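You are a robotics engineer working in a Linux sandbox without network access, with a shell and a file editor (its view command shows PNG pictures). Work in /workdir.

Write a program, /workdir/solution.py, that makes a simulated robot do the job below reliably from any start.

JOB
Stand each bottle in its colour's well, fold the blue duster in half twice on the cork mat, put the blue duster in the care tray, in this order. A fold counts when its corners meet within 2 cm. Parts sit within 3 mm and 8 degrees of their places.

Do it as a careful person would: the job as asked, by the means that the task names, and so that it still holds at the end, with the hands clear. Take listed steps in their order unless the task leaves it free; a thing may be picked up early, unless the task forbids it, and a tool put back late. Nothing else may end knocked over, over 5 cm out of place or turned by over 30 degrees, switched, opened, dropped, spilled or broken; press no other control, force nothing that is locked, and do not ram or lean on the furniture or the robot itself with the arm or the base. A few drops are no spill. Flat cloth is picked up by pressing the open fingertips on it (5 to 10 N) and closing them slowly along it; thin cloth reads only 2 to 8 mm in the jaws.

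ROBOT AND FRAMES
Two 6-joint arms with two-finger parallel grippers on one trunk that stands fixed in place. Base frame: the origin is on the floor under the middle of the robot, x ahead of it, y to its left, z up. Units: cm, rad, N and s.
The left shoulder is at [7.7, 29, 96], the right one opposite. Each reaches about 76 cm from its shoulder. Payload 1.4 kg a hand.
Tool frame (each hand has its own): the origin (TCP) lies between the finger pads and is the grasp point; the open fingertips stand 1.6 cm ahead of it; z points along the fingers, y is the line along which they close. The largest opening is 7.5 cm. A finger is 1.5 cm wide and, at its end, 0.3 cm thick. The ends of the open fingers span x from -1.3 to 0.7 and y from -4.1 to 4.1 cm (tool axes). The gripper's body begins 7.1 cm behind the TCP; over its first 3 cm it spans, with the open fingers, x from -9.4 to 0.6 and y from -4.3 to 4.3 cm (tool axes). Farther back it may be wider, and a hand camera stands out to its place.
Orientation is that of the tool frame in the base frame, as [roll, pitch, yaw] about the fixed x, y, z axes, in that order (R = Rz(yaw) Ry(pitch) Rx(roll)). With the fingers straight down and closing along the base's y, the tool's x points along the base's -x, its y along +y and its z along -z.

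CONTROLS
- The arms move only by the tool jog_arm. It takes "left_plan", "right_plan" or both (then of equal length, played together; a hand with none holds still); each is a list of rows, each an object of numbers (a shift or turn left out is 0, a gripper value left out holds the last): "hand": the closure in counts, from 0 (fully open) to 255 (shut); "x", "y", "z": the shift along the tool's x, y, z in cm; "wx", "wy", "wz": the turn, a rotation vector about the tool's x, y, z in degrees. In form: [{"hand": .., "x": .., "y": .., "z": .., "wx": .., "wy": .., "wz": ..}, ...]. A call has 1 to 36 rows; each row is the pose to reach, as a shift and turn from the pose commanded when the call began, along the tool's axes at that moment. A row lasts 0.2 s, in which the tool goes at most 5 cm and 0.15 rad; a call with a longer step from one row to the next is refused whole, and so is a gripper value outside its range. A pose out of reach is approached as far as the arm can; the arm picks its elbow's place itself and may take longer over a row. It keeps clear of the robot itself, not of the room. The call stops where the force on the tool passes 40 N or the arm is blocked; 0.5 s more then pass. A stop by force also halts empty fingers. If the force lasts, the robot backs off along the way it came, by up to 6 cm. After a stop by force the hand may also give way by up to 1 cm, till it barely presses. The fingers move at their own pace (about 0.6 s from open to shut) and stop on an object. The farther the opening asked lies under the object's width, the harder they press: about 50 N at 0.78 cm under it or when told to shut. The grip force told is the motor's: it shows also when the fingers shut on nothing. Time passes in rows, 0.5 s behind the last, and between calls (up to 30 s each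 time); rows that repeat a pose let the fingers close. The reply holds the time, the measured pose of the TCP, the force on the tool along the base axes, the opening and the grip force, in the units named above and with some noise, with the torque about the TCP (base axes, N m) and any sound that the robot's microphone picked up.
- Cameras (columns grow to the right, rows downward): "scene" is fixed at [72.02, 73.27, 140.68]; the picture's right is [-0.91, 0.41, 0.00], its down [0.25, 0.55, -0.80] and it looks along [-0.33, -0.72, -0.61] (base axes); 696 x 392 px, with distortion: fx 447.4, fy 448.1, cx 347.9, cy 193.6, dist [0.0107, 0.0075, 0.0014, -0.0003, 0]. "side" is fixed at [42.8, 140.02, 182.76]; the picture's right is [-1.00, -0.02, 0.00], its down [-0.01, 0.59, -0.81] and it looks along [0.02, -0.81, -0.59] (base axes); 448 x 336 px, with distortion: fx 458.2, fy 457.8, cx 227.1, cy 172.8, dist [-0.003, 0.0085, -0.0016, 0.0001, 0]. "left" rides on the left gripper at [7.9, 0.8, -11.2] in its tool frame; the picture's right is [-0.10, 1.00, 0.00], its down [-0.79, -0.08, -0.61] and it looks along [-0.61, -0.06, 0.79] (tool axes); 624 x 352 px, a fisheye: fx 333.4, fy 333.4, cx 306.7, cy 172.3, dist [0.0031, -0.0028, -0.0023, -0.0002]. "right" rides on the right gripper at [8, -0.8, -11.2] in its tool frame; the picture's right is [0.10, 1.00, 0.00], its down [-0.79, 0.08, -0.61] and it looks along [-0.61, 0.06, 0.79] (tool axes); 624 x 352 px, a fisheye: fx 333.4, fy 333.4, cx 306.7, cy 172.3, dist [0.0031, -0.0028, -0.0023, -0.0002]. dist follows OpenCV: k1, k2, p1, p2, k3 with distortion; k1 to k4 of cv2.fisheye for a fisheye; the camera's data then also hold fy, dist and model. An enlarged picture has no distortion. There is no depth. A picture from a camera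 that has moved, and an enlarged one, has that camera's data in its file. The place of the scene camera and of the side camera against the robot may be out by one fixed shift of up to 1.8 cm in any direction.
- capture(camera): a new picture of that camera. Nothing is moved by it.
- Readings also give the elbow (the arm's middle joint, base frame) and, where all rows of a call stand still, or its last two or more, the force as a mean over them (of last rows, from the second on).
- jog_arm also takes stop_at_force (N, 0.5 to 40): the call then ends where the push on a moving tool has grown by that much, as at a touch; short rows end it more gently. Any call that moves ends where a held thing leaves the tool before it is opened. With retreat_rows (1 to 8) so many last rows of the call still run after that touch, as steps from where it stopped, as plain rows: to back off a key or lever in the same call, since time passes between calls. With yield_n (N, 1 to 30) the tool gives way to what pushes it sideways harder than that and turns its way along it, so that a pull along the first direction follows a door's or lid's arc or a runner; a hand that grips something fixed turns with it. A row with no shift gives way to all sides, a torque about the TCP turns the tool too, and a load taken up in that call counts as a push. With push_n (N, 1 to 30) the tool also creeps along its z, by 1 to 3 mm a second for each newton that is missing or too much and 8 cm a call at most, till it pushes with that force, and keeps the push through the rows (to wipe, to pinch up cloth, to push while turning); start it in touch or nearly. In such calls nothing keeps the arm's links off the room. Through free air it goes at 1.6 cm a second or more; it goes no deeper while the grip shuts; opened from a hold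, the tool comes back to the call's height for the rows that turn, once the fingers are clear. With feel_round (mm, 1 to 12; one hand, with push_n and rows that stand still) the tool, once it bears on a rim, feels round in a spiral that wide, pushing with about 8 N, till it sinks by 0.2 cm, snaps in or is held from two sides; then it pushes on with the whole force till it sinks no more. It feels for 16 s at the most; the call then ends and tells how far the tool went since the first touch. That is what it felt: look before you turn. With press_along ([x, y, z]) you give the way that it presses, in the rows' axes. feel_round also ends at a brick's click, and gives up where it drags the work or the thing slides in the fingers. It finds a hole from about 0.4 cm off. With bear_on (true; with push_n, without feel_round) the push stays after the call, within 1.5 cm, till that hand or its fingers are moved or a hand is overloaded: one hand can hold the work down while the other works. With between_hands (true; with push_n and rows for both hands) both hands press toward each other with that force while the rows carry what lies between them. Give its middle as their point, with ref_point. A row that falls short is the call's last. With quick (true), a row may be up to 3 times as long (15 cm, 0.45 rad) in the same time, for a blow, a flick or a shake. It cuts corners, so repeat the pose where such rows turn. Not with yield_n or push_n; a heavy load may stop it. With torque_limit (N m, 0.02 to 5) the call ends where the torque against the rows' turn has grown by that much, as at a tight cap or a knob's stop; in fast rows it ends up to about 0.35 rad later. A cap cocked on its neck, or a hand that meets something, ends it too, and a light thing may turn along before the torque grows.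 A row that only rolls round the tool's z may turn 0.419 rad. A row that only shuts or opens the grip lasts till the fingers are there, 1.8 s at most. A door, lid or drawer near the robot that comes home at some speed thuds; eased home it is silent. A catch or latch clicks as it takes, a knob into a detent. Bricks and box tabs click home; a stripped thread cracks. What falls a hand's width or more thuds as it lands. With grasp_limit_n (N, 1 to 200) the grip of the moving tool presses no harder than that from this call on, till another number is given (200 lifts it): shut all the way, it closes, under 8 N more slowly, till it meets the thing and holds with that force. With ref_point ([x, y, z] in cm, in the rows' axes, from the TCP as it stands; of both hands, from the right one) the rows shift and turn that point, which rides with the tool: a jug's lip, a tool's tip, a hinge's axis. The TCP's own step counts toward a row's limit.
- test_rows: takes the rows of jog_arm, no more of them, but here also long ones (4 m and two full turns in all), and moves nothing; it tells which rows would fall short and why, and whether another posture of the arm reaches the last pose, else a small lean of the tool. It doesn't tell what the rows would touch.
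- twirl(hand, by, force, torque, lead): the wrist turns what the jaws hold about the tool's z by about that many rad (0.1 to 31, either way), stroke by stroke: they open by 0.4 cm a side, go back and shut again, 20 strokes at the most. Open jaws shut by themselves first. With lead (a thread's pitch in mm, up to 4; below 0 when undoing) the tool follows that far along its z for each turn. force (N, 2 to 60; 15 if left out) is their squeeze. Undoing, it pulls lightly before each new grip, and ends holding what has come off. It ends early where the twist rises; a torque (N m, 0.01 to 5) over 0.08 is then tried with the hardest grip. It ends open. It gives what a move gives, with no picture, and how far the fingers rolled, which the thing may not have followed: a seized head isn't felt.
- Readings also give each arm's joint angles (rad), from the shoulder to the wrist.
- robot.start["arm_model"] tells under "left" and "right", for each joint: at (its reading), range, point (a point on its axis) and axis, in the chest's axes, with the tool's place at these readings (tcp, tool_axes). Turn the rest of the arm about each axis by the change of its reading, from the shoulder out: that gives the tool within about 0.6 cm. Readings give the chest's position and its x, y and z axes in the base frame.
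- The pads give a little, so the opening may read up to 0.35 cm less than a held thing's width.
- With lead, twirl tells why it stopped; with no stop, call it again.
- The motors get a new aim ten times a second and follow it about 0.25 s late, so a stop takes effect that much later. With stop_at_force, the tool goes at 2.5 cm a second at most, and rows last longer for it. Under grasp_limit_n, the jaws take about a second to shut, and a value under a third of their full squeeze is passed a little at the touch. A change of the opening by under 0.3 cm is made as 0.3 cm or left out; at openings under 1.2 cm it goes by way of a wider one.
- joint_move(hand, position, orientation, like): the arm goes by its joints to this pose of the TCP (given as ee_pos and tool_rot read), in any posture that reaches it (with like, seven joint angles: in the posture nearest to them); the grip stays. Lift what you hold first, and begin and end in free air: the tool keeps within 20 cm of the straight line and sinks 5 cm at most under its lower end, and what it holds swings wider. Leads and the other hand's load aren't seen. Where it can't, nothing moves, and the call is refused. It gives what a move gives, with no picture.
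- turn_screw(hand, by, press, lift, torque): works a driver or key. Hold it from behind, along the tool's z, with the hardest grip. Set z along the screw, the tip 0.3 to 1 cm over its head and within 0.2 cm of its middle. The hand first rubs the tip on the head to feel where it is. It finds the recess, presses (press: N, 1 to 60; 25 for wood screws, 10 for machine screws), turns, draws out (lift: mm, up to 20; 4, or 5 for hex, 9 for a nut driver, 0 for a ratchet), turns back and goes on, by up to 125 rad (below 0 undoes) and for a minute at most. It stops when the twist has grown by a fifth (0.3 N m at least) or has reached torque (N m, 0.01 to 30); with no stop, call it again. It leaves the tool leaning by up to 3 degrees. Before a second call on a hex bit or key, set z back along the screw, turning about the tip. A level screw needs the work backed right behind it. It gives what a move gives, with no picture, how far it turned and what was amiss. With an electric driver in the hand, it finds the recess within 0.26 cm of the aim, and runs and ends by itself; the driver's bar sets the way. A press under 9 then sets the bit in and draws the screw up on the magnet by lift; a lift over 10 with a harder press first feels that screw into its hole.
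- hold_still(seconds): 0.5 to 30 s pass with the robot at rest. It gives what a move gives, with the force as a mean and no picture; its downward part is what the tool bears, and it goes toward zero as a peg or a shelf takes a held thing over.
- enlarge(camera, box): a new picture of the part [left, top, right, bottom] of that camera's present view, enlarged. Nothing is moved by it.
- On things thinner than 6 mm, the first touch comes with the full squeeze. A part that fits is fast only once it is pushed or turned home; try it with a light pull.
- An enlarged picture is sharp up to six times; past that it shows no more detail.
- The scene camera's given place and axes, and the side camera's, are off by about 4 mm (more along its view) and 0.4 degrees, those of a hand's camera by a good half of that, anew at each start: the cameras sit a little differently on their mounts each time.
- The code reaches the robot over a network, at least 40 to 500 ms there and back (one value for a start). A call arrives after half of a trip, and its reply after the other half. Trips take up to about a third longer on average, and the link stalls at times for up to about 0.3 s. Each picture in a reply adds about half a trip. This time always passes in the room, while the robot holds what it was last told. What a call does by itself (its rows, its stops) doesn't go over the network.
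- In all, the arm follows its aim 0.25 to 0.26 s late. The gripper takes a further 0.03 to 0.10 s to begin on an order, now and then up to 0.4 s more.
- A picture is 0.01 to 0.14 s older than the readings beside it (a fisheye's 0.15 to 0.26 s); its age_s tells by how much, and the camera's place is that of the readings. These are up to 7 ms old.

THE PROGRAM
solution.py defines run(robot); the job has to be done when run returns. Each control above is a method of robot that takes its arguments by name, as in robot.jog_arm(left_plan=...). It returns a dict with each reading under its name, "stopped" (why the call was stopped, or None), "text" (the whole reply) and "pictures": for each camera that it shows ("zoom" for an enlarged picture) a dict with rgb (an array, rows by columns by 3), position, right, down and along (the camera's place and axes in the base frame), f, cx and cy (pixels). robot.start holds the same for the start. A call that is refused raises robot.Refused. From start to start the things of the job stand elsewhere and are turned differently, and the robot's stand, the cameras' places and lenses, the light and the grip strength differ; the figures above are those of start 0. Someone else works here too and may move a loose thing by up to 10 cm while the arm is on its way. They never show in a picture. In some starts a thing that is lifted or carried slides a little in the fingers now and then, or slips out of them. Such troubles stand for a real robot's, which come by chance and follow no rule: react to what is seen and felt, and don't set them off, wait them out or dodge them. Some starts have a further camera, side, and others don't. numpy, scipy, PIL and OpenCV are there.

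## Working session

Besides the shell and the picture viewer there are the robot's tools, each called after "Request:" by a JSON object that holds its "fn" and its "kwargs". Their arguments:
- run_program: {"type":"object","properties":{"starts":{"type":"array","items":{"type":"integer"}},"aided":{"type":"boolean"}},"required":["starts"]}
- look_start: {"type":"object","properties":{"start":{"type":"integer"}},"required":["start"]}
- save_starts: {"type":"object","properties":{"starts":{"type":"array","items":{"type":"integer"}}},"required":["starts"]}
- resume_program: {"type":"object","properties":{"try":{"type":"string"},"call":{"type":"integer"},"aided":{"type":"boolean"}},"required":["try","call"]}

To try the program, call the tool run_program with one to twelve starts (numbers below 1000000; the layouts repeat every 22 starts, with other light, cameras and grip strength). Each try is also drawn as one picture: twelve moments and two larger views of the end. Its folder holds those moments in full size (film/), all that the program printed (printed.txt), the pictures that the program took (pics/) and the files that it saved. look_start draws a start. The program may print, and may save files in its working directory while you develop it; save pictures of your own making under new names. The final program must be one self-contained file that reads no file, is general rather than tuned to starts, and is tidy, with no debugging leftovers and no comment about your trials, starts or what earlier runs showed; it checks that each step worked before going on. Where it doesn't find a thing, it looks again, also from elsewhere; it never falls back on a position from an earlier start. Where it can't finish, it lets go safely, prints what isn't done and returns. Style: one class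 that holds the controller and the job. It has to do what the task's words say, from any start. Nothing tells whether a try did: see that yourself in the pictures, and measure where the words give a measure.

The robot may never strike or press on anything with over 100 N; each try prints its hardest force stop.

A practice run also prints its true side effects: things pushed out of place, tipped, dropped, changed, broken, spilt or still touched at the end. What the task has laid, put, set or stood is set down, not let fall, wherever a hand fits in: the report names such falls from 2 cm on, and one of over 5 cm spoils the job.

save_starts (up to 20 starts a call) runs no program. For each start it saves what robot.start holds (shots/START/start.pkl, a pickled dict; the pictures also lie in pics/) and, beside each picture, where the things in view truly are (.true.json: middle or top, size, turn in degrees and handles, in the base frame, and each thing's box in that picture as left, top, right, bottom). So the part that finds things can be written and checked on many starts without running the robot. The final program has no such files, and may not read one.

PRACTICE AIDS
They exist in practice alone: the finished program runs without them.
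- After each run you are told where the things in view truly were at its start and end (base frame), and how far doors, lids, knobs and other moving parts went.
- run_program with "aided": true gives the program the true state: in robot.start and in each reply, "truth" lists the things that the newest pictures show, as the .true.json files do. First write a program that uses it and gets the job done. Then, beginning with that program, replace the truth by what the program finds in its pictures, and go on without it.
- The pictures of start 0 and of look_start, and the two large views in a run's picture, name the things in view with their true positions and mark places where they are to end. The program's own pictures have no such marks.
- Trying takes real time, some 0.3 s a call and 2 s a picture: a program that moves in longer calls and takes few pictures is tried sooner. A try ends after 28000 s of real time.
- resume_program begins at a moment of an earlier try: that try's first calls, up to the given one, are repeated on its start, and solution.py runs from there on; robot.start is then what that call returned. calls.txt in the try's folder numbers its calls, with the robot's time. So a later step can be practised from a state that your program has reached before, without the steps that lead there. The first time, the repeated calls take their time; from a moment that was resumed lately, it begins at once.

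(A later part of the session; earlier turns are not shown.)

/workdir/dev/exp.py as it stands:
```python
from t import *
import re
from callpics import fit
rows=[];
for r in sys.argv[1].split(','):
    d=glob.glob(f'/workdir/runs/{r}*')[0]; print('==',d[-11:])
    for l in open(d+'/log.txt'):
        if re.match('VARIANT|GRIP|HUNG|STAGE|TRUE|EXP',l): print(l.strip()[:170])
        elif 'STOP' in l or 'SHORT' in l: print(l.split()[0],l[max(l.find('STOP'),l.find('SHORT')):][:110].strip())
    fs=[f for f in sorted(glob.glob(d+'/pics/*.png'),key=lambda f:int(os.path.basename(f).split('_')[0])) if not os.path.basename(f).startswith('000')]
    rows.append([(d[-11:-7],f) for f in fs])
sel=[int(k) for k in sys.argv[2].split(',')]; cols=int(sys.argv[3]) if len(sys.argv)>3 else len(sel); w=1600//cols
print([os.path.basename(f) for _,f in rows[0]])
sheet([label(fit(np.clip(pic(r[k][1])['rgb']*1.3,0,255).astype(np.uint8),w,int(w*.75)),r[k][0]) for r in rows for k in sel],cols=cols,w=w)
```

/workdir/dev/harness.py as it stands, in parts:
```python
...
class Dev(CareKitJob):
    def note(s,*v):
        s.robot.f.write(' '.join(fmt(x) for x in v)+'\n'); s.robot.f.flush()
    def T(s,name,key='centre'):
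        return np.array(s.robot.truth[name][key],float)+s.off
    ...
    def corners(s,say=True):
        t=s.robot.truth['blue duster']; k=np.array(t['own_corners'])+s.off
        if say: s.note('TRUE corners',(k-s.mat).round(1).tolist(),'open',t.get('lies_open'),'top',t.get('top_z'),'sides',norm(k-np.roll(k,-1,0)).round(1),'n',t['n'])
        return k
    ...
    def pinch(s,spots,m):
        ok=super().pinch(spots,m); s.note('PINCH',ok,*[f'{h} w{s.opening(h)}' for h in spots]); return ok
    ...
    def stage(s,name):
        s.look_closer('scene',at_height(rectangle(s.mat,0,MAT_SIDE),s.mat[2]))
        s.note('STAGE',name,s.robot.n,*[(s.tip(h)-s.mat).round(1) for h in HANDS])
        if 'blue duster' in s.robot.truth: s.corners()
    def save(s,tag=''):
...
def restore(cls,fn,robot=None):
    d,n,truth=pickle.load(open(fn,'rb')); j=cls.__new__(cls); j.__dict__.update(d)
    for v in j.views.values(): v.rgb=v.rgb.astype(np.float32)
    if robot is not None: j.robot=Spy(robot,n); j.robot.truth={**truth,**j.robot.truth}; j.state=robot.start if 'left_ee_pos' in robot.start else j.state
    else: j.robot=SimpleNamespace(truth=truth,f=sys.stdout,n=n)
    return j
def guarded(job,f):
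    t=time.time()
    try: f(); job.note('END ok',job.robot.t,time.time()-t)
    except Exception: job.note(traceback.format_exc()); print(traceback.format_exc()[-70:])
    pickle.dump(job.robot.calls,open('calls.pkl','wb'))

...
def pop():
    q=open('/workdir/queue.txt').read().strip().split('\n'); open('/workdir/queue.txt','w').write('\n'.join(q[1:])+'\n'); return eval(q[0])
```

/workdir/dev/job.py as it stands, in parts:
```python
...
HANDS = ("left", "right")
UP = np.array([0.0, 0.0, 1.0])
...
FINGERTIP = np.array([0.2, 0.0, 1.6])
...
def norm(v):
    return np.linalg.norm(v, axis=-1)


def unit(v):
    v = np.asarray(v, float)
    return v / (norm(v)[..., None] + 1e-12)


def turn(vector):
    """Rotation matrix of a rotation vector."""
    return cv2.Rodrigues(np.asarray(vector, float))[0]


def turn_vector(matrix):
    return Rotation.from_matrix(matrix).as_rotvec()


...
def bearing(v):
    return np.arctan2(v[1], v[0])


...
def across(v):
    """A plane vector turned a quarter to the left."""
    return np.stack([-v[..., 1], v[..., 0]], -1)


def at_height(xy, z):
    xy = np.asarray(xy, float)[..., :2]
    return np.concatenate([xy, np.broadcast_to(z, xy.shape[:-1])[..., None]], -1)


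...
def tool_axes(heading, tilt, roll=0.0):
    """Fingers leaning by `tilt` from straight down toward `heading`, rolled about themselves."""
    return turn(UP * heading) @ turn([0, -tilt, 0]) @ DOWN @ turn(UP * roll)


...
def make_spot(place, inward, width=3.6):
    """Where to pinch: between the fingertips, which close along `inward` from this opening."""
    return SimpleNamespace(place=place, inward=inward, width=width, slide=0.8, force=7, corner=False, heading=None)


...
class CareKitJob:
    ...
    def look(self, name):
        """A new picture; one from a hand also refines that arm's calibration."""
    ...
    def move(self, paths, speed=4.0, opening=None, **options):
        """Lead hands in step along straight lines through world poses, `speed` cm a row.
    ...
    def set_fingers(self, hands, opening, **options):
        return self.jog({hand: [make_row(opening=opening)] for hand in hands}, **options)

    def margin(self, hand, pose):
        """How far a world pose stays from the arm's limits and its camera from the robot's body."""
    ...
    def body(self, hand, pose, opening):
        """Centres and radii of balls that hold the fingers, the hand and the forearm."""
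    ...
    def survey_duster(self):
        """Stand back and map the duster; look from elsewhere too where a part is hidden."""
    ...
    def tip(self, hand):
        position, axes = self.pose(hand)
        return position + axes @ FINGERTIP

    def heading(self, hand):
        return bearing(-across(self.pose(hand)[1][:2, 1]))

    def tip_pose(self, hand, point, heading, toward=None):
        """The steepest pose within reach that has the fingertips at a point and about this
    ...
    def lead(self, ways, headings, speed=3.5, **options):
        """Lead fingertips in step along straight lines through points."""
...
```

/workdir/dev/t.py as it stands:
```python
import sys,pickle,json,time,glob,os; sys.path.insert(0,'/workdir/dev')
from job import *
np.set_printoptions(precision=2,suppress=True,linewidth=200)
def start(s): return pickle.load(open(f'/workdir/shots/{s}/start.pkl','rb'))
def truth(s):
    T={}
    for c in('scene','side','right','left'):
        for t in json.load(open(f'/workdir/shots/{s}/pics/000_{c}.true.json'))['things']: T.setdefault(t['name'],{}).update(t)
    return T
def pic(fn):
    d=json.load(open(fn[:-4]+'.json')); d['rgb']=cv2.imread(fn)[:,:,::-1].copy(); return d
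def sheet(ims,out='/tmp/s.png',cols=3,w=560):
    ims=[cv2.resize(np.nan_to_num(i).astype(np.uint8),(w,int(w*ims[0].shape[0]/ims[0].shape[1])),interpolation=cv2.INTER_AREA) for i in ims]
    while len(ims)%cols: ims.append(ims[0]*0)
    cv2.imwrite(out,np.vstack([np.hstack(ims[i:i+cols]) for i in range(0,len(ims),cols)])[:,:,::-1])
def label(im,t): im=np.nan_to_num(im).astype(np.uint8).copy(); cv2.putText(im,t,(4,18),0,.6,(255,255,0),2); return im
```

View /tmp/s.png

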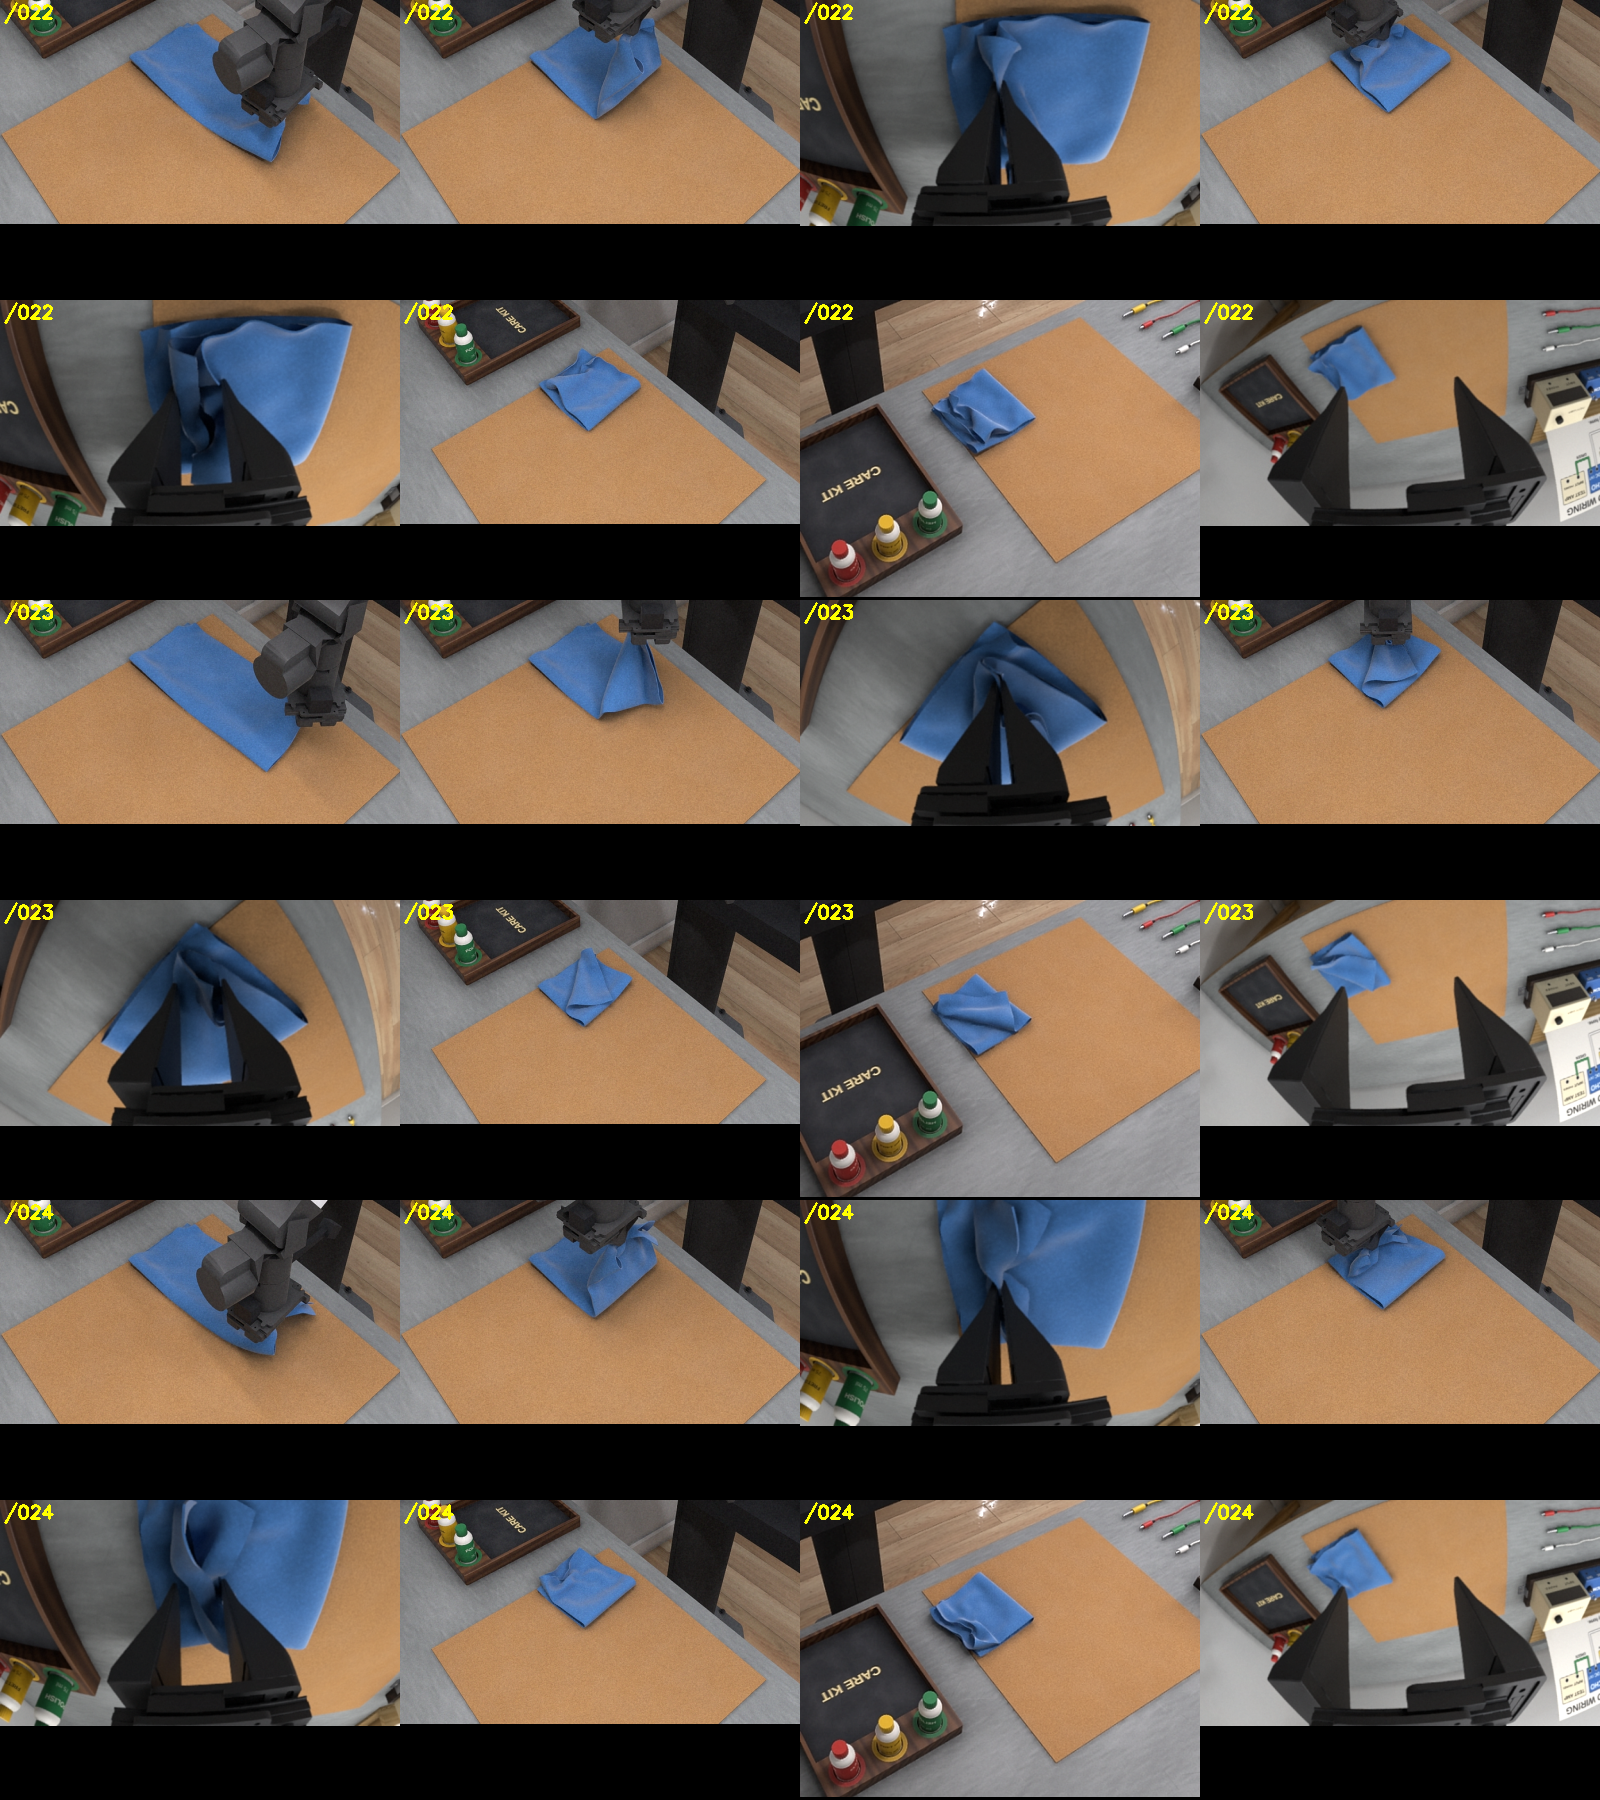

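```bash
cd /workdir; cat > solution.py <<'E'
import sys; sys.path.insert(0,'/workdir/dev')
from harness import *
def run(robot):
    v=pop(); j=restore(Dev,'/workdir/runs/'+v['ck'],robot); j.robot.n=v['n']; j.note('VARIANT',v); h='left'
    def f():
        k=j.corners(False); order=np.argsort(-k[:,1]*v['dir']); L,R=k[order[:2],:2].mean(0),k[order[2:],:2].mean(0)
        n=unit(R-L); e=across(n)*v['dir']; a,d=v['a']
        inner=L+a*e+d*n
        sp=make_spot(inner-n*v['w']/2,n,v['w']); sp.slide=v.get('slide',1); sp.force=v.get('f',7); sp.heading=bearing(e)
        j.shift_seen=lambda *a:np.zeros(2); j.holds_duster=lambda h:True
        j.pinch({h:sp},None)
        N=at_height(n,0); mid=at_height((L+R)/2+a*e,j.mat[2]); r=norm(R-L)/2-d+v.get('dr',0); last=np.pi-np.arcsin(v['z']/r)
        def pose(t,lean):
            p=mid-N*r*np.cos(t)+UP*r*np.sin(t)*(1-0.1*np.sin(t)); R0=j.tip_pose(h,p,sp.heading)[1]
            ax=turn(np.cross(UP,N)*lean)@R0; return p-ax@FINGERTIP,ax
        j.move({h:[pose(t,v['lean']*(t/last)**1.5) for t in np.linspace(0.6,last,8)]},speed=2); j.move({h:[pose(last,v['lean'])]}); j.look(h); j.stage('placed')
        j.set_fingers([h],v.get('open',3)); j.look(h); j.stage('open')
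        p,ax=j.pose(h); j.move({h:[(p+v['flick']*N,ax),(p+(v['flick']+2)*N+6*UP,ax)]},speed=1.5)
        j.survey_duster(); k=j.corners(False); j.note('EXP',norm(k[:,None]-k).max()); j.save()
    guarded(j,f)
E
cat > queue.txt <<'E'
dict(ck='018_start4/ck153.pkl',n=175,dir=-1,a=(6.5,3.3),w=4.6,z=2.5,lean=0.9,flick=4)
dict(ck='018_start4/ck153.pkl',n=175,dir=1,a=(6.5,3.3),w=4.6,z=5,lean=0,flick=5)
dict(ck='018_start4/ck153.pkl',n=175,dir=1,a=(6.5,2.4),w=3.8,z=4,lean=0.4,flick=5)
E
```

```text
(no output)
```

Request:
{"fn": "resume_program", "kwargs": {"try": "020_start4", "call": 175, "aided": true}}

```text
start 4: the program ran to its end; ended at 349 s after 18 calls; force stops 0; side effects: none; picture: runs/025_start4/film.png
truly, at the start (base frame, cm): polish bottle middle [37.4, -1.9, 79.4], turned 148.0 degrees; fret oil bottle middle [57.1, -3.9, 79.4], turned -33.0 degrees; cleaner bottle middle [44.4, -4.2, 79.4], turned -89.0 degrees; blue duster middle [61.3, 23.6, 76.3], its own corners [[66.2, 26.1, 74.7], [57.7, 30.4, 74.4], [67.0, 19.7, 77.0], [62.8, 12.9, 74.4]], 22% lying open; cork mat top [58.0, 22.5, 74.3], turned -90.0 degrees; care tray top [49.0, -20.0, 74.6], turned -90.0 degrees; care tray middle [52.0, -20.0, 75.5], turned -90.0 degrees; red plug middle [47.0, 54.2, 74.6], turned 90.0 degrees; yellow plug middle [42.2, 55.2, 74.6], turned 90.0 degrees
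truly, at the end (base frame, cm): polish bottle middle [63.6, -12.6, 80.0], turned 122.0 degrees; fret oil bottle middle [63.6, -20.0, 80.0], turned -14.0 degrees; cleaner bottle middle [63.6, -27.4, 80.0], turned -120.0 degrees; blue duster middle [46.3, 22.6, 75.1], its own corners [[41.3, 26.3, 79.0], [41.1, 27.8, 75.8], [38.6, 28.1, 74.8], [38.3, 28.4, 74.4]], 25% lying open; cork mat top [58.0, 22.5, 74.3], turned -90.0 degrees; care tray top [49.0, -20.0, 74.6], turned -90.0 degrees; care tray middle [52.0, -20.0, 75.5], turned -90.0 degrees; red plug middle [47.0, 54.2, 74.6], turned 90.0 degrees; yellow plug middle [42.2, 55.2, 74.6], turned 90.0 degrees
```

Request:
{"fn": "resume_program", "kwargs": {"try": "020_start4", "call": 175, "aided": true}}

```text
start 4: the program ran to its end; ended at 348 s after 18 calls; force stops 0; side effects: none; picture: runs/026_start4/film.png
truly, at the start (base frame, cm): polish bottle middle [37.4, -1.9, 79.4], turned 148.0 degrees; fret oil bottle middle [57.1, -3.9, 79.4], turned -33.0 degrees; cleaner bottle middle [44.4, -4.2, 79.4], turned -89.0 degrees; blue duster middle [61.3, 23.6, 76.3], its own corners [[66.2, 26.1, 74.7], [57.7, 30.4, 74.4], [67.0, 19.7, 77.0], [62.8, 12.9, 74.4]], 22% lying open; cork mat top [58.0, 22.5, 74.3], turned -90.0 degrees; care tray top [49.0, -20.0, 74.6], turned -90.0 degrees; care tray middle [52.0, -20.0, 75.5], turned -90.0 degrees; red plug middle [47.0, 54.2, 74.6], turned 90.0 degrees; yellow plug middle [42.2, 55.2, 74.6], turned 90.0 degrees
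truly, at the end (base frame, cm): polish bottle middle [63.6, -12.6, 80.0], turned 122.0 degrees; fret oil bottle middle [63.6, -20.0, 80.0], turned -14.0 degrees; cleaner bottle middle [63.6, -27.4, 80.0], turned -120.0 degrees; blue duster middle [48.1, 8.4, 75.0], its own corners [[42.4, 0.7, 74.5], [42.3, 1.9, 74.6], [42.0, 7.1, 78.3], [43.3, 10.1, 75.1]], 24% lying open; cork mat top [58.0, 22.5, 74.3], turned -90.0 degrees; care tray top [49.0, -20.0, 74.6], turned -90.0 degrees; care tray middle [52.0, -20.0, 75.5], turned -90.0 degrees; red plug middle [47.0, 54.2, 74.6], turned 90.0 degrees; yellow plug middle [42.2, 55.2, 74.6], turned 90.0 degrees
```

Request:
{"fn": "resume_program", "kwargs": {"try": "020_start4", "call": 175, "aided": true}}

```text
start 4: the program ran to its end; ended at 346 s after 18 calls; force stops 0; side effects: none; picture: runs/027_start4/film.png
truly, at the start (base frame, cm): polish bottle middle [37.4, -1.9, 79.4], turned 148.0 degrees; fret oil bottle middle [57.1, -3.9, 79.4], turned -33.0 degrees; cleaner bottle middle [44.4, -4.2, 79.4], turned -89.0 degrees; blue duster middle [61.3, 23.6, 76.3], its own corners [[66.2, 26.1, 74.7], [57.7, 30.4, 74.4], [67.0, 19.7, 77.0], [62.8, 12.9, 74.4]], 22% lying open; cork mat top [58.0, 22.5, 74.3], turned -90.0 degrees; care tray top [49.0, -20.0, 74.6], turned -90.0 degrees; care tray middle [52.0, -20.0, 75.5], turned -90.0 degrees; red plug middle [47.0, 54.2, 74.6], turned 90.0 degrees; yellow plug middle [42.2, 55.2, 74.6], turned 90.0 degrees
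truly, at the end (base frame, cm): polish bottle middle [63.6, -12.6, 80.0], turned 122.0 degrees; fret oil bottle middle [63.6, -20.0, 80.0], turned -14.0 degrees; cleaner bottle middle [63.6, -27.4, 80.0], turned -120.0 degrees; blue duster middle [48.0, 12.2, 74.9], its own corners [[42.6, 1.0, 74.6], [42.4, 2.4, 74.6], [48.7, 3.7, 74.8], [37.8, 16.3, 75.0]], 36% lying open; cork mat top [58.0, 22.5, 74.3], turned -90.0 degrees; care tray top [49.0, -20.0, 74.6], turned -90.0 degrees; care tray middle [52.0, -20.0, 75.5], turned -90.0 degrees; red plug middle [47.0, 54.2, 74.6], turned 90.0 degrees; yellow plug middle [42.2, 55.2, 74.6], turned 90.0 degrees
```

```bash
cd /workdir; python dev/exp.py 025,026,027 0,2,4,5 4
```

```text
== /025_start4
VARIANT {ck: 018_start4/ck153.pkl, n: 175, dir: -1, a: (6.50, 3.30), w: 4.60, z: 2.50, lean: 0.90, flick: 4}
STAGE placed 185 [-12.4   3.9   2.4] [-29.2 -49.8  21.1]
TRUE corners ((-15.70, 0.40, 3.60), (-16.90, 5.10, 1.10), (-19.40, 5.60, 0.40), (-19.70, 5.90, 0.10)) open 0.24 top 81.30 sides [5.5 2.6 0.5 7.6] n 185
STAGE open 188 [-12.5   3.9   2.4] [-29.2 -49.8  21.1]
TRUE corners ((-16.10, 1.60, 4.60), (-16.80, 5.00, 1.10), (-19.40, 5.60, 0.50), (-19.70, 5.90, 0.10)) open 0.24 top 81.60 sides [4.9 2.7 0.6 7.2] n 188
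TRUE corners ((-16.70, 3.80, 4.70), (-16.90, 5.30, 1.50), (-19.40, 5.60, 0.50), (-19.70, 5.90, 0.10)) open 0.25 top 79.00 sides [3.5 2.7 0.6 5.9] n 193
EXP 5.88
== /026_start4
VARIANT {ck: 018_start4/ck153.pkl, n: 175, dir: 1, a: (6.50, 3.30), w: 4.60, z: 5, lean: 0, flick: 5}
STAGE placed 185 [ -9.9 -16.3   4.8] [-29.2 -49.8  21.1]
TRUE corners ((-15.60, -21.80, 0.20), (-15.70, -20.60, 0.30), (-15.80, -15.20, 6.40), (-13.00, -12.70, 1.60)) open 0.24 top 81.00 sides [1.2 8.1 6.1 9.6] n 185
STAGE open 188 [ -9.9 -16.1   4.6] [-29.2 -49.8  21.1]
TRUE corners ((-15.60, -21.80, 0.20), (-15.70, -20.60, 0.30), (-16.00, -15.40, 4.10), (-14.70, -12.40, 0.80)) open 0.24 top 79.50 sides [1.2 6.4 4.6 9.5] n 188
#189 SHORT left (row 3: the arm can't take that pose from this posture; short by 1.4 cm and 0.0 rad)
TRUE corners ((-15.60, -21.80, 0.20), (-15.70, -20.60, 0.30), (-16.00, -15.40, 4.00), (-14.70, -12.40, 0.80)) open 0.24 top 79.50 sides [1.2 6.4 4.6 9.5] n 193
EXP 9.46
== /027_start4
VARIANT {ck: 018_start4/ck153.pkl, n: 175, dir: 1, a: (6.50, 2.40), w: 3.80, z: 4, lean: 0.40, flick: 5}
#182 SHORT left (row 12: joint 4 at its end (1 is at the shoulder); short by 1.8 cm and 0.035 rad)
#183 SHORT left (row 1: joint 4 at its end (1 is at the shoulder); short by 2.2 cm and 0.035 rad)
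STAGE placed 185 [ -9.7 -11.4   9.8] [-29.2 -49.8  21.1]
TRUE corners ((-15.40, -21.50, 0.30), (-15.60, -20.10, 0.30), (-15.20, -12.90, 7.50), (-20.00, -6.70, 0.70)) open 0.34 top 85.40 sides [ 1.4 10.2 10.4 15.5] n 185
STAGE open 188 [-10.1 -11.1   9.4] [-29.2 -49.8  21.1]
TRUE corners ((-15.40, -21.50, 0.30), (-15.60, -20.10, 0.30), (-9.30, -18.80, 0.50), (-20.20, -6.20, 0.70)) open 0.36 top 77.70 sides [ 1.4  6.4 16.7 16. ] n 188
#189 SHORT left (row 1: joint 4 at its end (1 is at the shoulder); short by 0.8 cm and 0.0 rad)
TRUE corners ((-15.40, -21.50, 0.30), (-15.60, -20.10, 0.30), (-9.30, -18.80, 0.50), (-20.20, -6.20, 0.70)) open 0.36 top 77.70 sides [ 1.4  6.4 16.7 16. ] n 193
EXP 16.66
['223_left.png', '224_zoom.png', '226_left.png', '227_zoom.png', '230_zoom.png', '231_zoom.png', '232_left.png']
```

View /tmp/s.png

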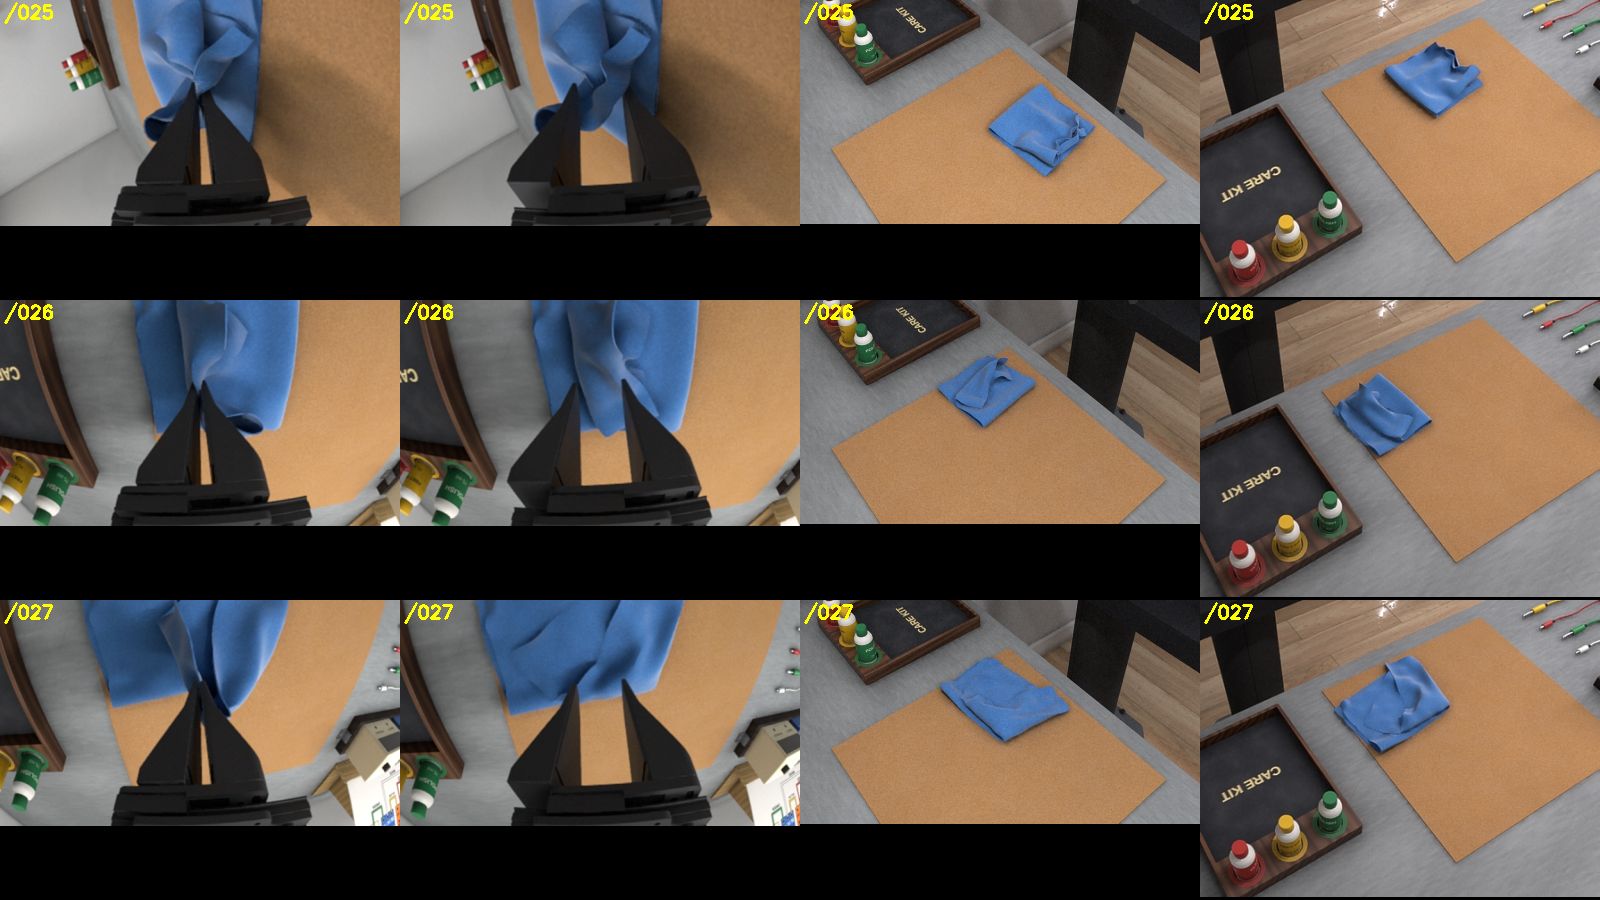

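```bash
cd /workdir; cat > solution.py <<'E'
import sys; sys.path.insert(0,'/workdir/dev')
from harness import *
def run(robot):
    v=pop(); j=restore(Dev,'/workdir/runs/'+v['ck'],robot); j.robot.n=v['n']; j.note('VARIANT',v); h='left'
    def f():
        k=j.corners(False); order=np.argsort(-k[:,1]*v['dir']); L,R=k[order[:2],:2].mean(0),k[order[2:],:2].mean(0)
        n=unit(R-L); e=across(n)*v['dir']; a,d=v['a']; u=unit(v['u'][0]*e+v['u'][1]*n); u2=unit(v['u'][0]*e-v['u'][1]*n)
        inner=L+a*e+d*n; hd=np.arctan2(v['u'][0],v['u'][1])*v['dir']
        sp=make_spot(inner-u*v['w']/2,u,v['w']); sp.slide=v.get('slide',1); sp.force=v.get('f',7); sp.heading=bearing(e)+hd
        j.shift_seen=lambda *a:np.zeros(2); j.holds_duster=lambda h:True
        j.pinch({h:sp},None)
        N=at_height(n,0); mid=at_height((L+R)/2+a*e,j.mat[2]); r=norm(R-L)/2-d+v.get('dr',0); last=np.pi-np.arcsin(v['z']/r)
        def pose(t):
            p=mid-N*r*np.cos(t)+UP*r*np.sin(t)*v.get('hi',1)+at_height(e,0)*v.get('bow',0)*np.sin(t); return j.tip_pose(h,p,bearing(e)+hd*np.cos(t))
        j.move({h:[pose(t) for t in np.linspace(0.5,1.8,5)]},speed=2); j.stage('top')
        j.move({h:[pose(t) for t in np.linspace(2.1,last,5)]},speed=2); j.move({h:[pose(last)]}); j.look(h); j.stage('placed')
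        j.set_fingers([h],v.get('open',3)); j.look(h); j.stage('open')
        p=j.tip(h); U=-at_height(u2,0); p[2]=j.mat[2]+v['zf']; j.lead({h:[p+U,p+v['flick']*U,p+(v['flick']+1)*U+6*UP]},{h:j.heading(h)},speed=1.2)
        j.look(h); j.survey_duster(); k=j.corners(False); j.note('EXP',norm(k[:,None]-k).max()); j.save()
    guarded(j,f)
E
cat > queue.txt <<'E'
dict(ck='018_start4/ck153.pkl',n=175,dir=1,u=(1,1),a=(2.4,2.4),w=5,z=1.8,zf=1.2,flick=6)
dict(ck='018_start4/ck153.pkl',n=175,dir=1,u=(0,1),a=(1.3,3.2),w=4.6,z=1.8,zf=1.2,flick=6)
dict(ck='018_start4/ck153.pkl',n=175,dir=1,u=(1,1),a=(2.4,2.4),w=5,z=2.5,zf=1.2,flick=6,dr=1.5,bow=3,hi=1.05)
E
```

```text
(no output)
```

Request:
{"fn": "resume_program", "kwargs": {"try": "020_start4", "call": 175, "aided": true}}

```text
start 4: the program ran to its end; ended at 355 s after 21 calls; force stops 0; side effects: none; picture: runs/028_start4/film.png
truly, at the start (base frame, cm): polish bottle middle [37.4, -1.9, 79.4], turned 148.0 degrees; fret oil bottle middle [57.1, -3.9, 79.4], turned -33.0 degrees; cleaner bottle middle [44.4, -4.2, 79.4], turned -89.0 degrees; blue duster middle [61.3, 23.6, 76.3], its own corners [[66.2, 26.1, 74.7], [57.7, 30.4, 74.4], [67.0, 19.7, 77.0], [62.8, 12.9, 74.4]], 22% lying open; cork mat top [58.0, 22.5, 74.3], turned -90.0 degrees; care tray top [49.0, -20.0, 74.6], turned -90.0 degrees; care tray middle [52.0, -20.0, 75.5], turned -90.0 degrees; red plug middle [47.0, 54.2, 74.6], turned 90.0 degrees; yellow plug middle [42.2, 55.2, 74.6], turned 90.0 degrees
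truly, at the end (base frame, cm): polish bottle middle [63.6, -12.6, 80.0], turned 122.0 degrees; fret oil bottle middle [63.6, -20.0, 80.0], turned -14.0 degrees; cleaner bottle middle [63.6, -27.4, 80.0], turned -120.0 degrees; blue duster middle [47.3, 7.8, 75.0], its own corners [[42.1, 0.7, 74.5], [41.7, 0.9, 74.6], [41.8, -1.0, 75.8], [44.9, 2.2, 77.5]], 25% lying open; cork mat top [58.0, 22.5, 74.3], turned -90.0 degrees; care tray top [49.0, -20.0, 74.6], turned -90.0 degrees; care tray middle [52.0, -20.0, 75.5], turned -90.0 degrees; red plug middle [47.0, 54.2, 74.6], turned 90.0 degrees; yellow plug middle [42.2, 55.2, 74.6], turned 90.0 degrees
```

Request:
{"fn": "resume_program", "kwargs": {"try": "020_start4", "call": 175, "aided": true}}

```text
start 4: the program ran to its end; ended at 353 s after 21 calls; force stops 0; side effects: none; picture: runs/029_start4/film.png
truly, at the start (base frame, cm): polish bottle middle [37.4, -1.9, 79.4], turned 148.0 degrees; fret oil bottle middle [57.1, -3.9, 79.4], turned -33.0 degrees; cleaner bottle middle [44.4, -4.2, 79.4], turned -89.0 degrees; blue duster middle [61.3, 23.6, 76.3], its own corners [[66.2, 26.1, 74.7], [57.7, 30.4, 74.4], [67.0, 19.7, 77.0], [62.8, 12.9, 74.4]], 22% lying open; cork mat top [58.0, 22.5, 74.3], turned -90.0 degrees; care tray top [49.0, -20.0, 74.6], turned -90.0 degrees; care tray middle [52.0, -20.0, 75.5], turned -90.0 degrees; red plug middle [47.0, 54.2, 74.6], turned 90.0 degrees; yellow plug middle [42.2, 55.2, 74.6], turned 90.0 degrees
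truly, at the end (base frame, cm): polish bottle middle [63.6, -12.6, 80.0], turned 122.0 degrees; fret oil bottle middle [63.6, -20.0, 80.0], turned -14.0 degrees; cleaner bottle middle [63.6, -27.4, 80.0], turned -120.0 degrees; blue duster middle [47.5, 7.8, 75.0], its own corners [[42.1, 0.7, 74.6], [41.8, 0.8, 74.7], [43.4, -1.4, 74.7], [43.2, -0.3, 77.1]], 24% lying open; cork mat top [58.0, 22.5, 74.3], turned -90.0 degrees; care tray top [49.0, -20.0, 74.6], turned -90.0 degrees; care tray middle [52.0, -20.0, 75.5], turned -90.0 degrees; red plug middle [47.0, 54.2, 74.6], turned 90.0 degrees; yellow plug middle [42.2, 55.2, 74.6], turned 90.0 degrees
```

Request:
{"fn": "resume_program", "kwargs": {"try": "020_start4", "call": 175, "aided": true}}

```text
start 4: the program ran to its end; ended at 356 s after 21 calls; force stops 0; side effects: none; picture: runs/030_start4/film.png
truly, at the start (base frame, cm): polish bottle middle [37.4, -1.9, 79.4], turned 148.0 degrees; fret oil bottle middle [57.1, -3.9, 79.4], turned -33.0 degrees; cleaner bottle middle [44.4, -4.2, 79.4], turned -89.0 degrees; blue duster middle [61.3, 23.6, 76.3], its own corners [[66.2, 26.1, 74.7], [57.7, 30.4, 74.4], [67.0, 19.7, 77.0], [62.8, 12.9, 74.4]], 22% lying open; cork mat top [58.0, 22.5, 74.3], turned -90.0 degrees; care tray top [49.0, -20.0, 74.6], turned -90.0 degrees; care tray middle [52.0, -20.0, 75.5], turned -90.0 degrees; red plug middle [47.0, 54.2, 74.6], turned 90.0 degrees; yellow plug middle [42.2, 55.2, 74.6], turned 90.0 degrees
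truly, at the end (base frame, cm): polish bottle middle [63.6, -12.6, 80.0], turned 122.0 degrees; fret oil bottle middle [63.6, -20.0, 80.0], turned -14.0 degrees; cleaner bottle middle [63.6, -27.4, 80.0], turned -120.0 degrees; blue duster middle [47.9, 7.6, 75.0], its own corners [[41.9, 1.4, 74.5], [41.3, 2.0, 74.5], [43.3, -2.7, 74.7], [45.2, 1.0, 76.7]], 25% lying open; cork mat top [58.0, 22.5, 74.3], turned -90.0 degrees; care tray top [49.0, -20.0, 74.6], turned -90.0 degrees; care tray middle [52.0, -20.0, 75.5], turned -90.0 degrees; red plug middle [47.0, 54.2, 74.6], turned 90.0 degrees; yellow plug middle [42.2, 55.2, 74.6], turned 90.0 degrees
```

```bash
cd /workdir; python dev/exp.py 028,029,030 0,1,3,5,7 5
```

```text
== /028_start4
VARIANT {ck: 018_start4/ck153.pkl, n: 175, dir: 1, u: (1, 1), a: (2.40, 2.40), w: 5, z: 1.80, zf: 1.20, flick: 6}
STAGE top 183 [-14.7 -10.   11.6] [-29.2 -49.8  21.1]
TRUE corners ((-15.80, -21.80, 0.20), (-16.00, -20.60, 0.30), (-14.70, -9.90, 11.80), (-13.90, -8.50, 11.40)) open 0.28 top 87.40 sides [ 1.2 15.8  1.7 17.5] n 183
STAGE placed 187 [-13.6 -18.8   1.9] [-29.2 -49.8  21.1]
TRUE corners ((-15.80, -21.80, 0.20), (-16.20, -21.20, 0.30), (-13.70, -18.70, 2.00), (-12.20, -18.10, 1.80)) open 0.24 top 77.60 sides [0.7 3.9 1.6 5.4] n 187
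STAGE open 190 [-13.5 -18.9   1.9] [-29.2 -49.8  21.1]
TRUE corners ((-15.90, -21.90, 0.20), (-16.10, -21.30, 0.30), (-14.90, -18.80, 4.80), (-11.40, -17.50, 0.90)) open 0.24 top 79.10 sides [0.6 5.3 5.4 6.3] n 190
TRUE corners ((-15.90, -21.80, 0.20), (-16.30, -21.60, 0.30), (-16.20, -23.50, 1.50), (-13.10, -20.30, 3.20)) open 0.25 top 77.70 sides [0.5 2.2 4.8 4.4] n 196
EXP 4.77
== /029_start4
VARIANT {ck: 018_start4/ck153.pkl, n: 175, dir: 1, u: (0, 1), a: (1.30, 3.20), w: 4.60, z: 1.80, zf: 1.20, flick: 6}
STAGE top 183 [-15.8 -10.1  11.2] [-29.2 -49.8  21.1]
TRUE corners ((-15.80, -21.80, 0.10), (-16.00, -20.70, 0.30), (-16.90, -9.60, 12.40), (-16.70, -9.70, 11.10)) open 0.28 top 87.30 sides [ 1.1 16.4  1.3 16.4] n 183
STAGE placed 187 [-14.7 -18.2   1.7] [-29.2 -49.8  21.1]
TRUE corners ((-15.90, -21.90, 0.20), (-16.20, -21.50, 0.30), (-15.90, -17.80, 2.70), (-15.70, -17.90, 1.50)) open 0.24 top 78.00 sides [0.5 4.4 1.2 4.2] n 187
STAGE open 190 [-14.6 -18.1   1.7] [-29.2 -49.8  21.1]
TRUE corners ((-15.90, -21.90, 0.20), (-16.00, -21.30, 0.30), (-16.30, -16.80, 2.60), (-16.00, -16.70, 1.90)) open 0.24 top 78.00 sides [0.6 5.1 0.8 5.5] n 190
TRUE corners ((-15.90, -21.80, 0.30), (-16.20, -21.70, 0.40), (-14.60, -23.90, 0.40), (-14.80, -22.80, 2.80)) open 0.24 top 77.70 sides [0.3 2.7 2.6 2.9] n 196
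EXP 2.99
== /030_start4
VARIANT {ck: 018_start4/ck153.pkl, n: 175, dir: 1, u: (1, 1), a: (2.40, 2.40), w: 5, z: 2.50, zf: 1.20, flick: 6, dr: 1.50, bow: 3, hi: 1.05}
STAGE top 183 [-11.7  -9.9  13.7] [-29.2 -49.8  21.1]
TRUE corners ((-16.10, -21.10, 0.30), (-16.30, -19.70, 0.30), (-11.80, -9.80, 13.80), (-11.00, -8.40, 13.60)) open 0.26 top 89.30 sides [ 1.4 17.3  1.6 19.1] n 183
STAGE placed 187 [-12.8 -20.2   2.8] [-29.2 -49.8  21.1]
TRUE corners ((-16.10, -21.10, 0.30), (-16.70, -20.40, 0.30), (-12.80, -20.10, 2.90), (-11.30, -19.40, 2.60)) open 0.23 top 78.40 sides [0.9 4.7 1.7 5.6] n 187
STAGE open 190 [-12.8 -20.2   2.8] [-29.2 -49.8  21.1]
TRUE corners ((-16.10, -21.10, 0.20), (-16.70, -20.50, 0.20), (-14.90, -20.70, 4.60), (-10.80, -19.00, 2.50)) open 0.23 top 78.90 sides [0.8 4.8 4.9 6.1] n 190
TRUE corners ((-16.10, -21.10, 0.20), (-16.70, -20.50, 0.20), (-14.70, -25.20, 0.40), (-12.80, -21.50, 2.40)) open 0.25 top 77.60 sides [0.8 5.1 4.6 4. ] n 196
EXP 5.11
['222_zoom.png', '225_left.png', '226_zoom.png', '228_left.png', '229_zoom.png', '231_left.png', '233_zoom.png', '235_zoom.png', '236_left.png']
```

View /tmp/s.png

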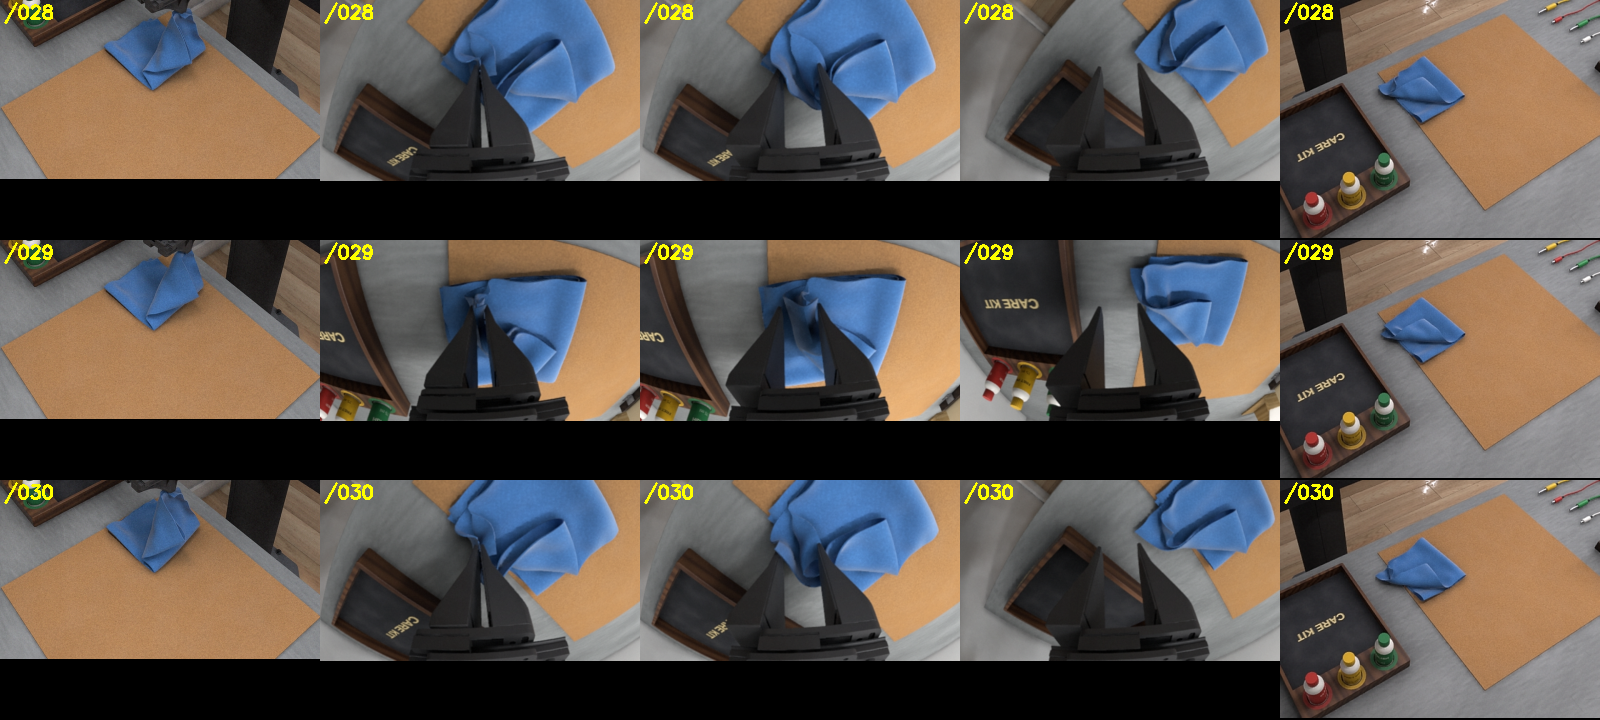

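```bash
cd /workdir; cat > solution.py <<'E'
import sys; sys.path.insert(0,'/workdir/dev')
from harness import *
def gap(j,poses):
    (a,ra),(b,rb)=[j.body(h,poses[h],2) for h in HANDS]; return (norm(a[:,None]-b)-ra[:,None]-rb).min()
def run(robot):
    v=pop(); j=restore(Dev,'/workdir/runs/'+v['ck'],robot); j.robot.n=v['n']; j.note('VARIANT',v); h='left'
    j.shift_seen=lambda *a:np.zeros(2); j.holds_duster=lambda h:True
    k=j.corners(False); order=np.argsort(-k[:,1]); L,R=k[order[:2],:2].mean(0),k[order[2:],:2].mean(0)
    n=unit(R-L); e=across(n); a,d=v['a']; N=at_height(n,0); E=at_height(e,0); be=bearing(e)
    def one():
        sp=make_spot(L+a*e+d*n-n*v['w']/2,n,v['w']); sp.slide=1; sp.heading=be
        j.pinch({h:sp},None)
        mid=at_height((L+R)/2+a*e,j.mat[2]); r=norm(R-L)/2-d; last=np.pi-np.arcsin(v['z']/r)
        def pose(t,lean):
            p=mid-N*r*np.cos(t)+UP*r*np.sin(t); ax=tool_axes(be,lean); return p-ax@FINGERTIP,ax
        j.move({h:[pose(t,v['lean']) for t in np.linspace(0.5,1.8,5)]},speed=2); j.stage('top')
        j.move({h:[pose(t,v['lean']) for t in np.linspace(2.1,last-0.15,4)]+[pose(last,0.2)]},speed=2); j.look(h)
        j.set_fingers([h],3)
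        p=j.tip(h); p[2]=j.mat[2]+1.2; j.lead({h:[p+N,p+6*N,p+7*N+6*UP]},{h:j.heading(h)},speed=1.2)
    def two():
        u=unit(e+n); u2=unit(n-e); W=14.3
        spots={'right':make_spot(L+a*e+d*n-u*2.5,u,5),'left':make_spot(L+(W-a)*e+d*n-u2*2.5,u2,5)}
        for sp in spots.values(): sp.slide=1
        spots['left'].heading=be-np.pi/4
        j.pinch(spots,None); j.stage('lifted')
        r=norm(R-L)/2-d; last=np.pi-np.arcsin(v['z']/r); first={h:j.pose(h)[1] for h in HANDS}
        end={'right':tool_axes(be+np.pi/4,v['lean'],v['roll']),'left':tool_axes(be-0.7,0.6,v['lroll'])}
        def pose(h,t):
            p=at_height((L+R)/2+(a if h=='right' else W-a)*e,j.mat[2])-N*r*np.cos(t)+UP*r*np.sin(t)
            ax=first[h]@turn(turn_vector(first[h].T@end[h])*np.clip((t-0.4)/(last-0.6),0,1)); return p-ax@FINGERTIP,ax
        for t in np.linspace(0.5,last,7): j.note('plan',t,gap(j,{h:pose(h,t) for h in HANDS}),[j.margin(h,pose(h,t)) for h in HANDS])
        j.move({h:[pose(h,t) for t in np.linspace(0.5,1.8,5)] for h in HANDS},speed=2); j.stage('top')
        j.move({h:[pose(h,t) for t in np.linspace(2.1,last,5)] for h in HANDS},speed=2); j.move({h:[pose(h,last)] for h in HANDS}); j.look('right'); j.stage('placed')
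        j.set_fingers(HANDS,2.5)
        way={'right':at_height(unit(n-e),0),'left':at_height(unit(n+0.5*e),0)}
        j.move({h:[(j.pose(h)[0]+way[h]*s+z*UP,j.pose(h)[1]) for s,z in ((1,-0.4),(5,-0.4),(6,6))] for h in HANDS},speed=1.2)
    def f():
        (two if v.get('two') else one)()
        j.survey_duster(); k=j.corners(False); j.note('EXP',norm(k[:,None]-k).max()); j.save()
    guarded(j,f)
E
cat > queue.txt <<'E'
dict(ck='018_start4/ck153.pkl',n=175,a=(2,3.2),w=4.6,z=1.8,lean=0.85)
dict(ck='018_start4/ck153.pkl',n=175,two=1,a=(2.3,2.3),z=1.8,lean=0.7,roll=1.57,lroll=0)
E
```

```text
(no output)
```

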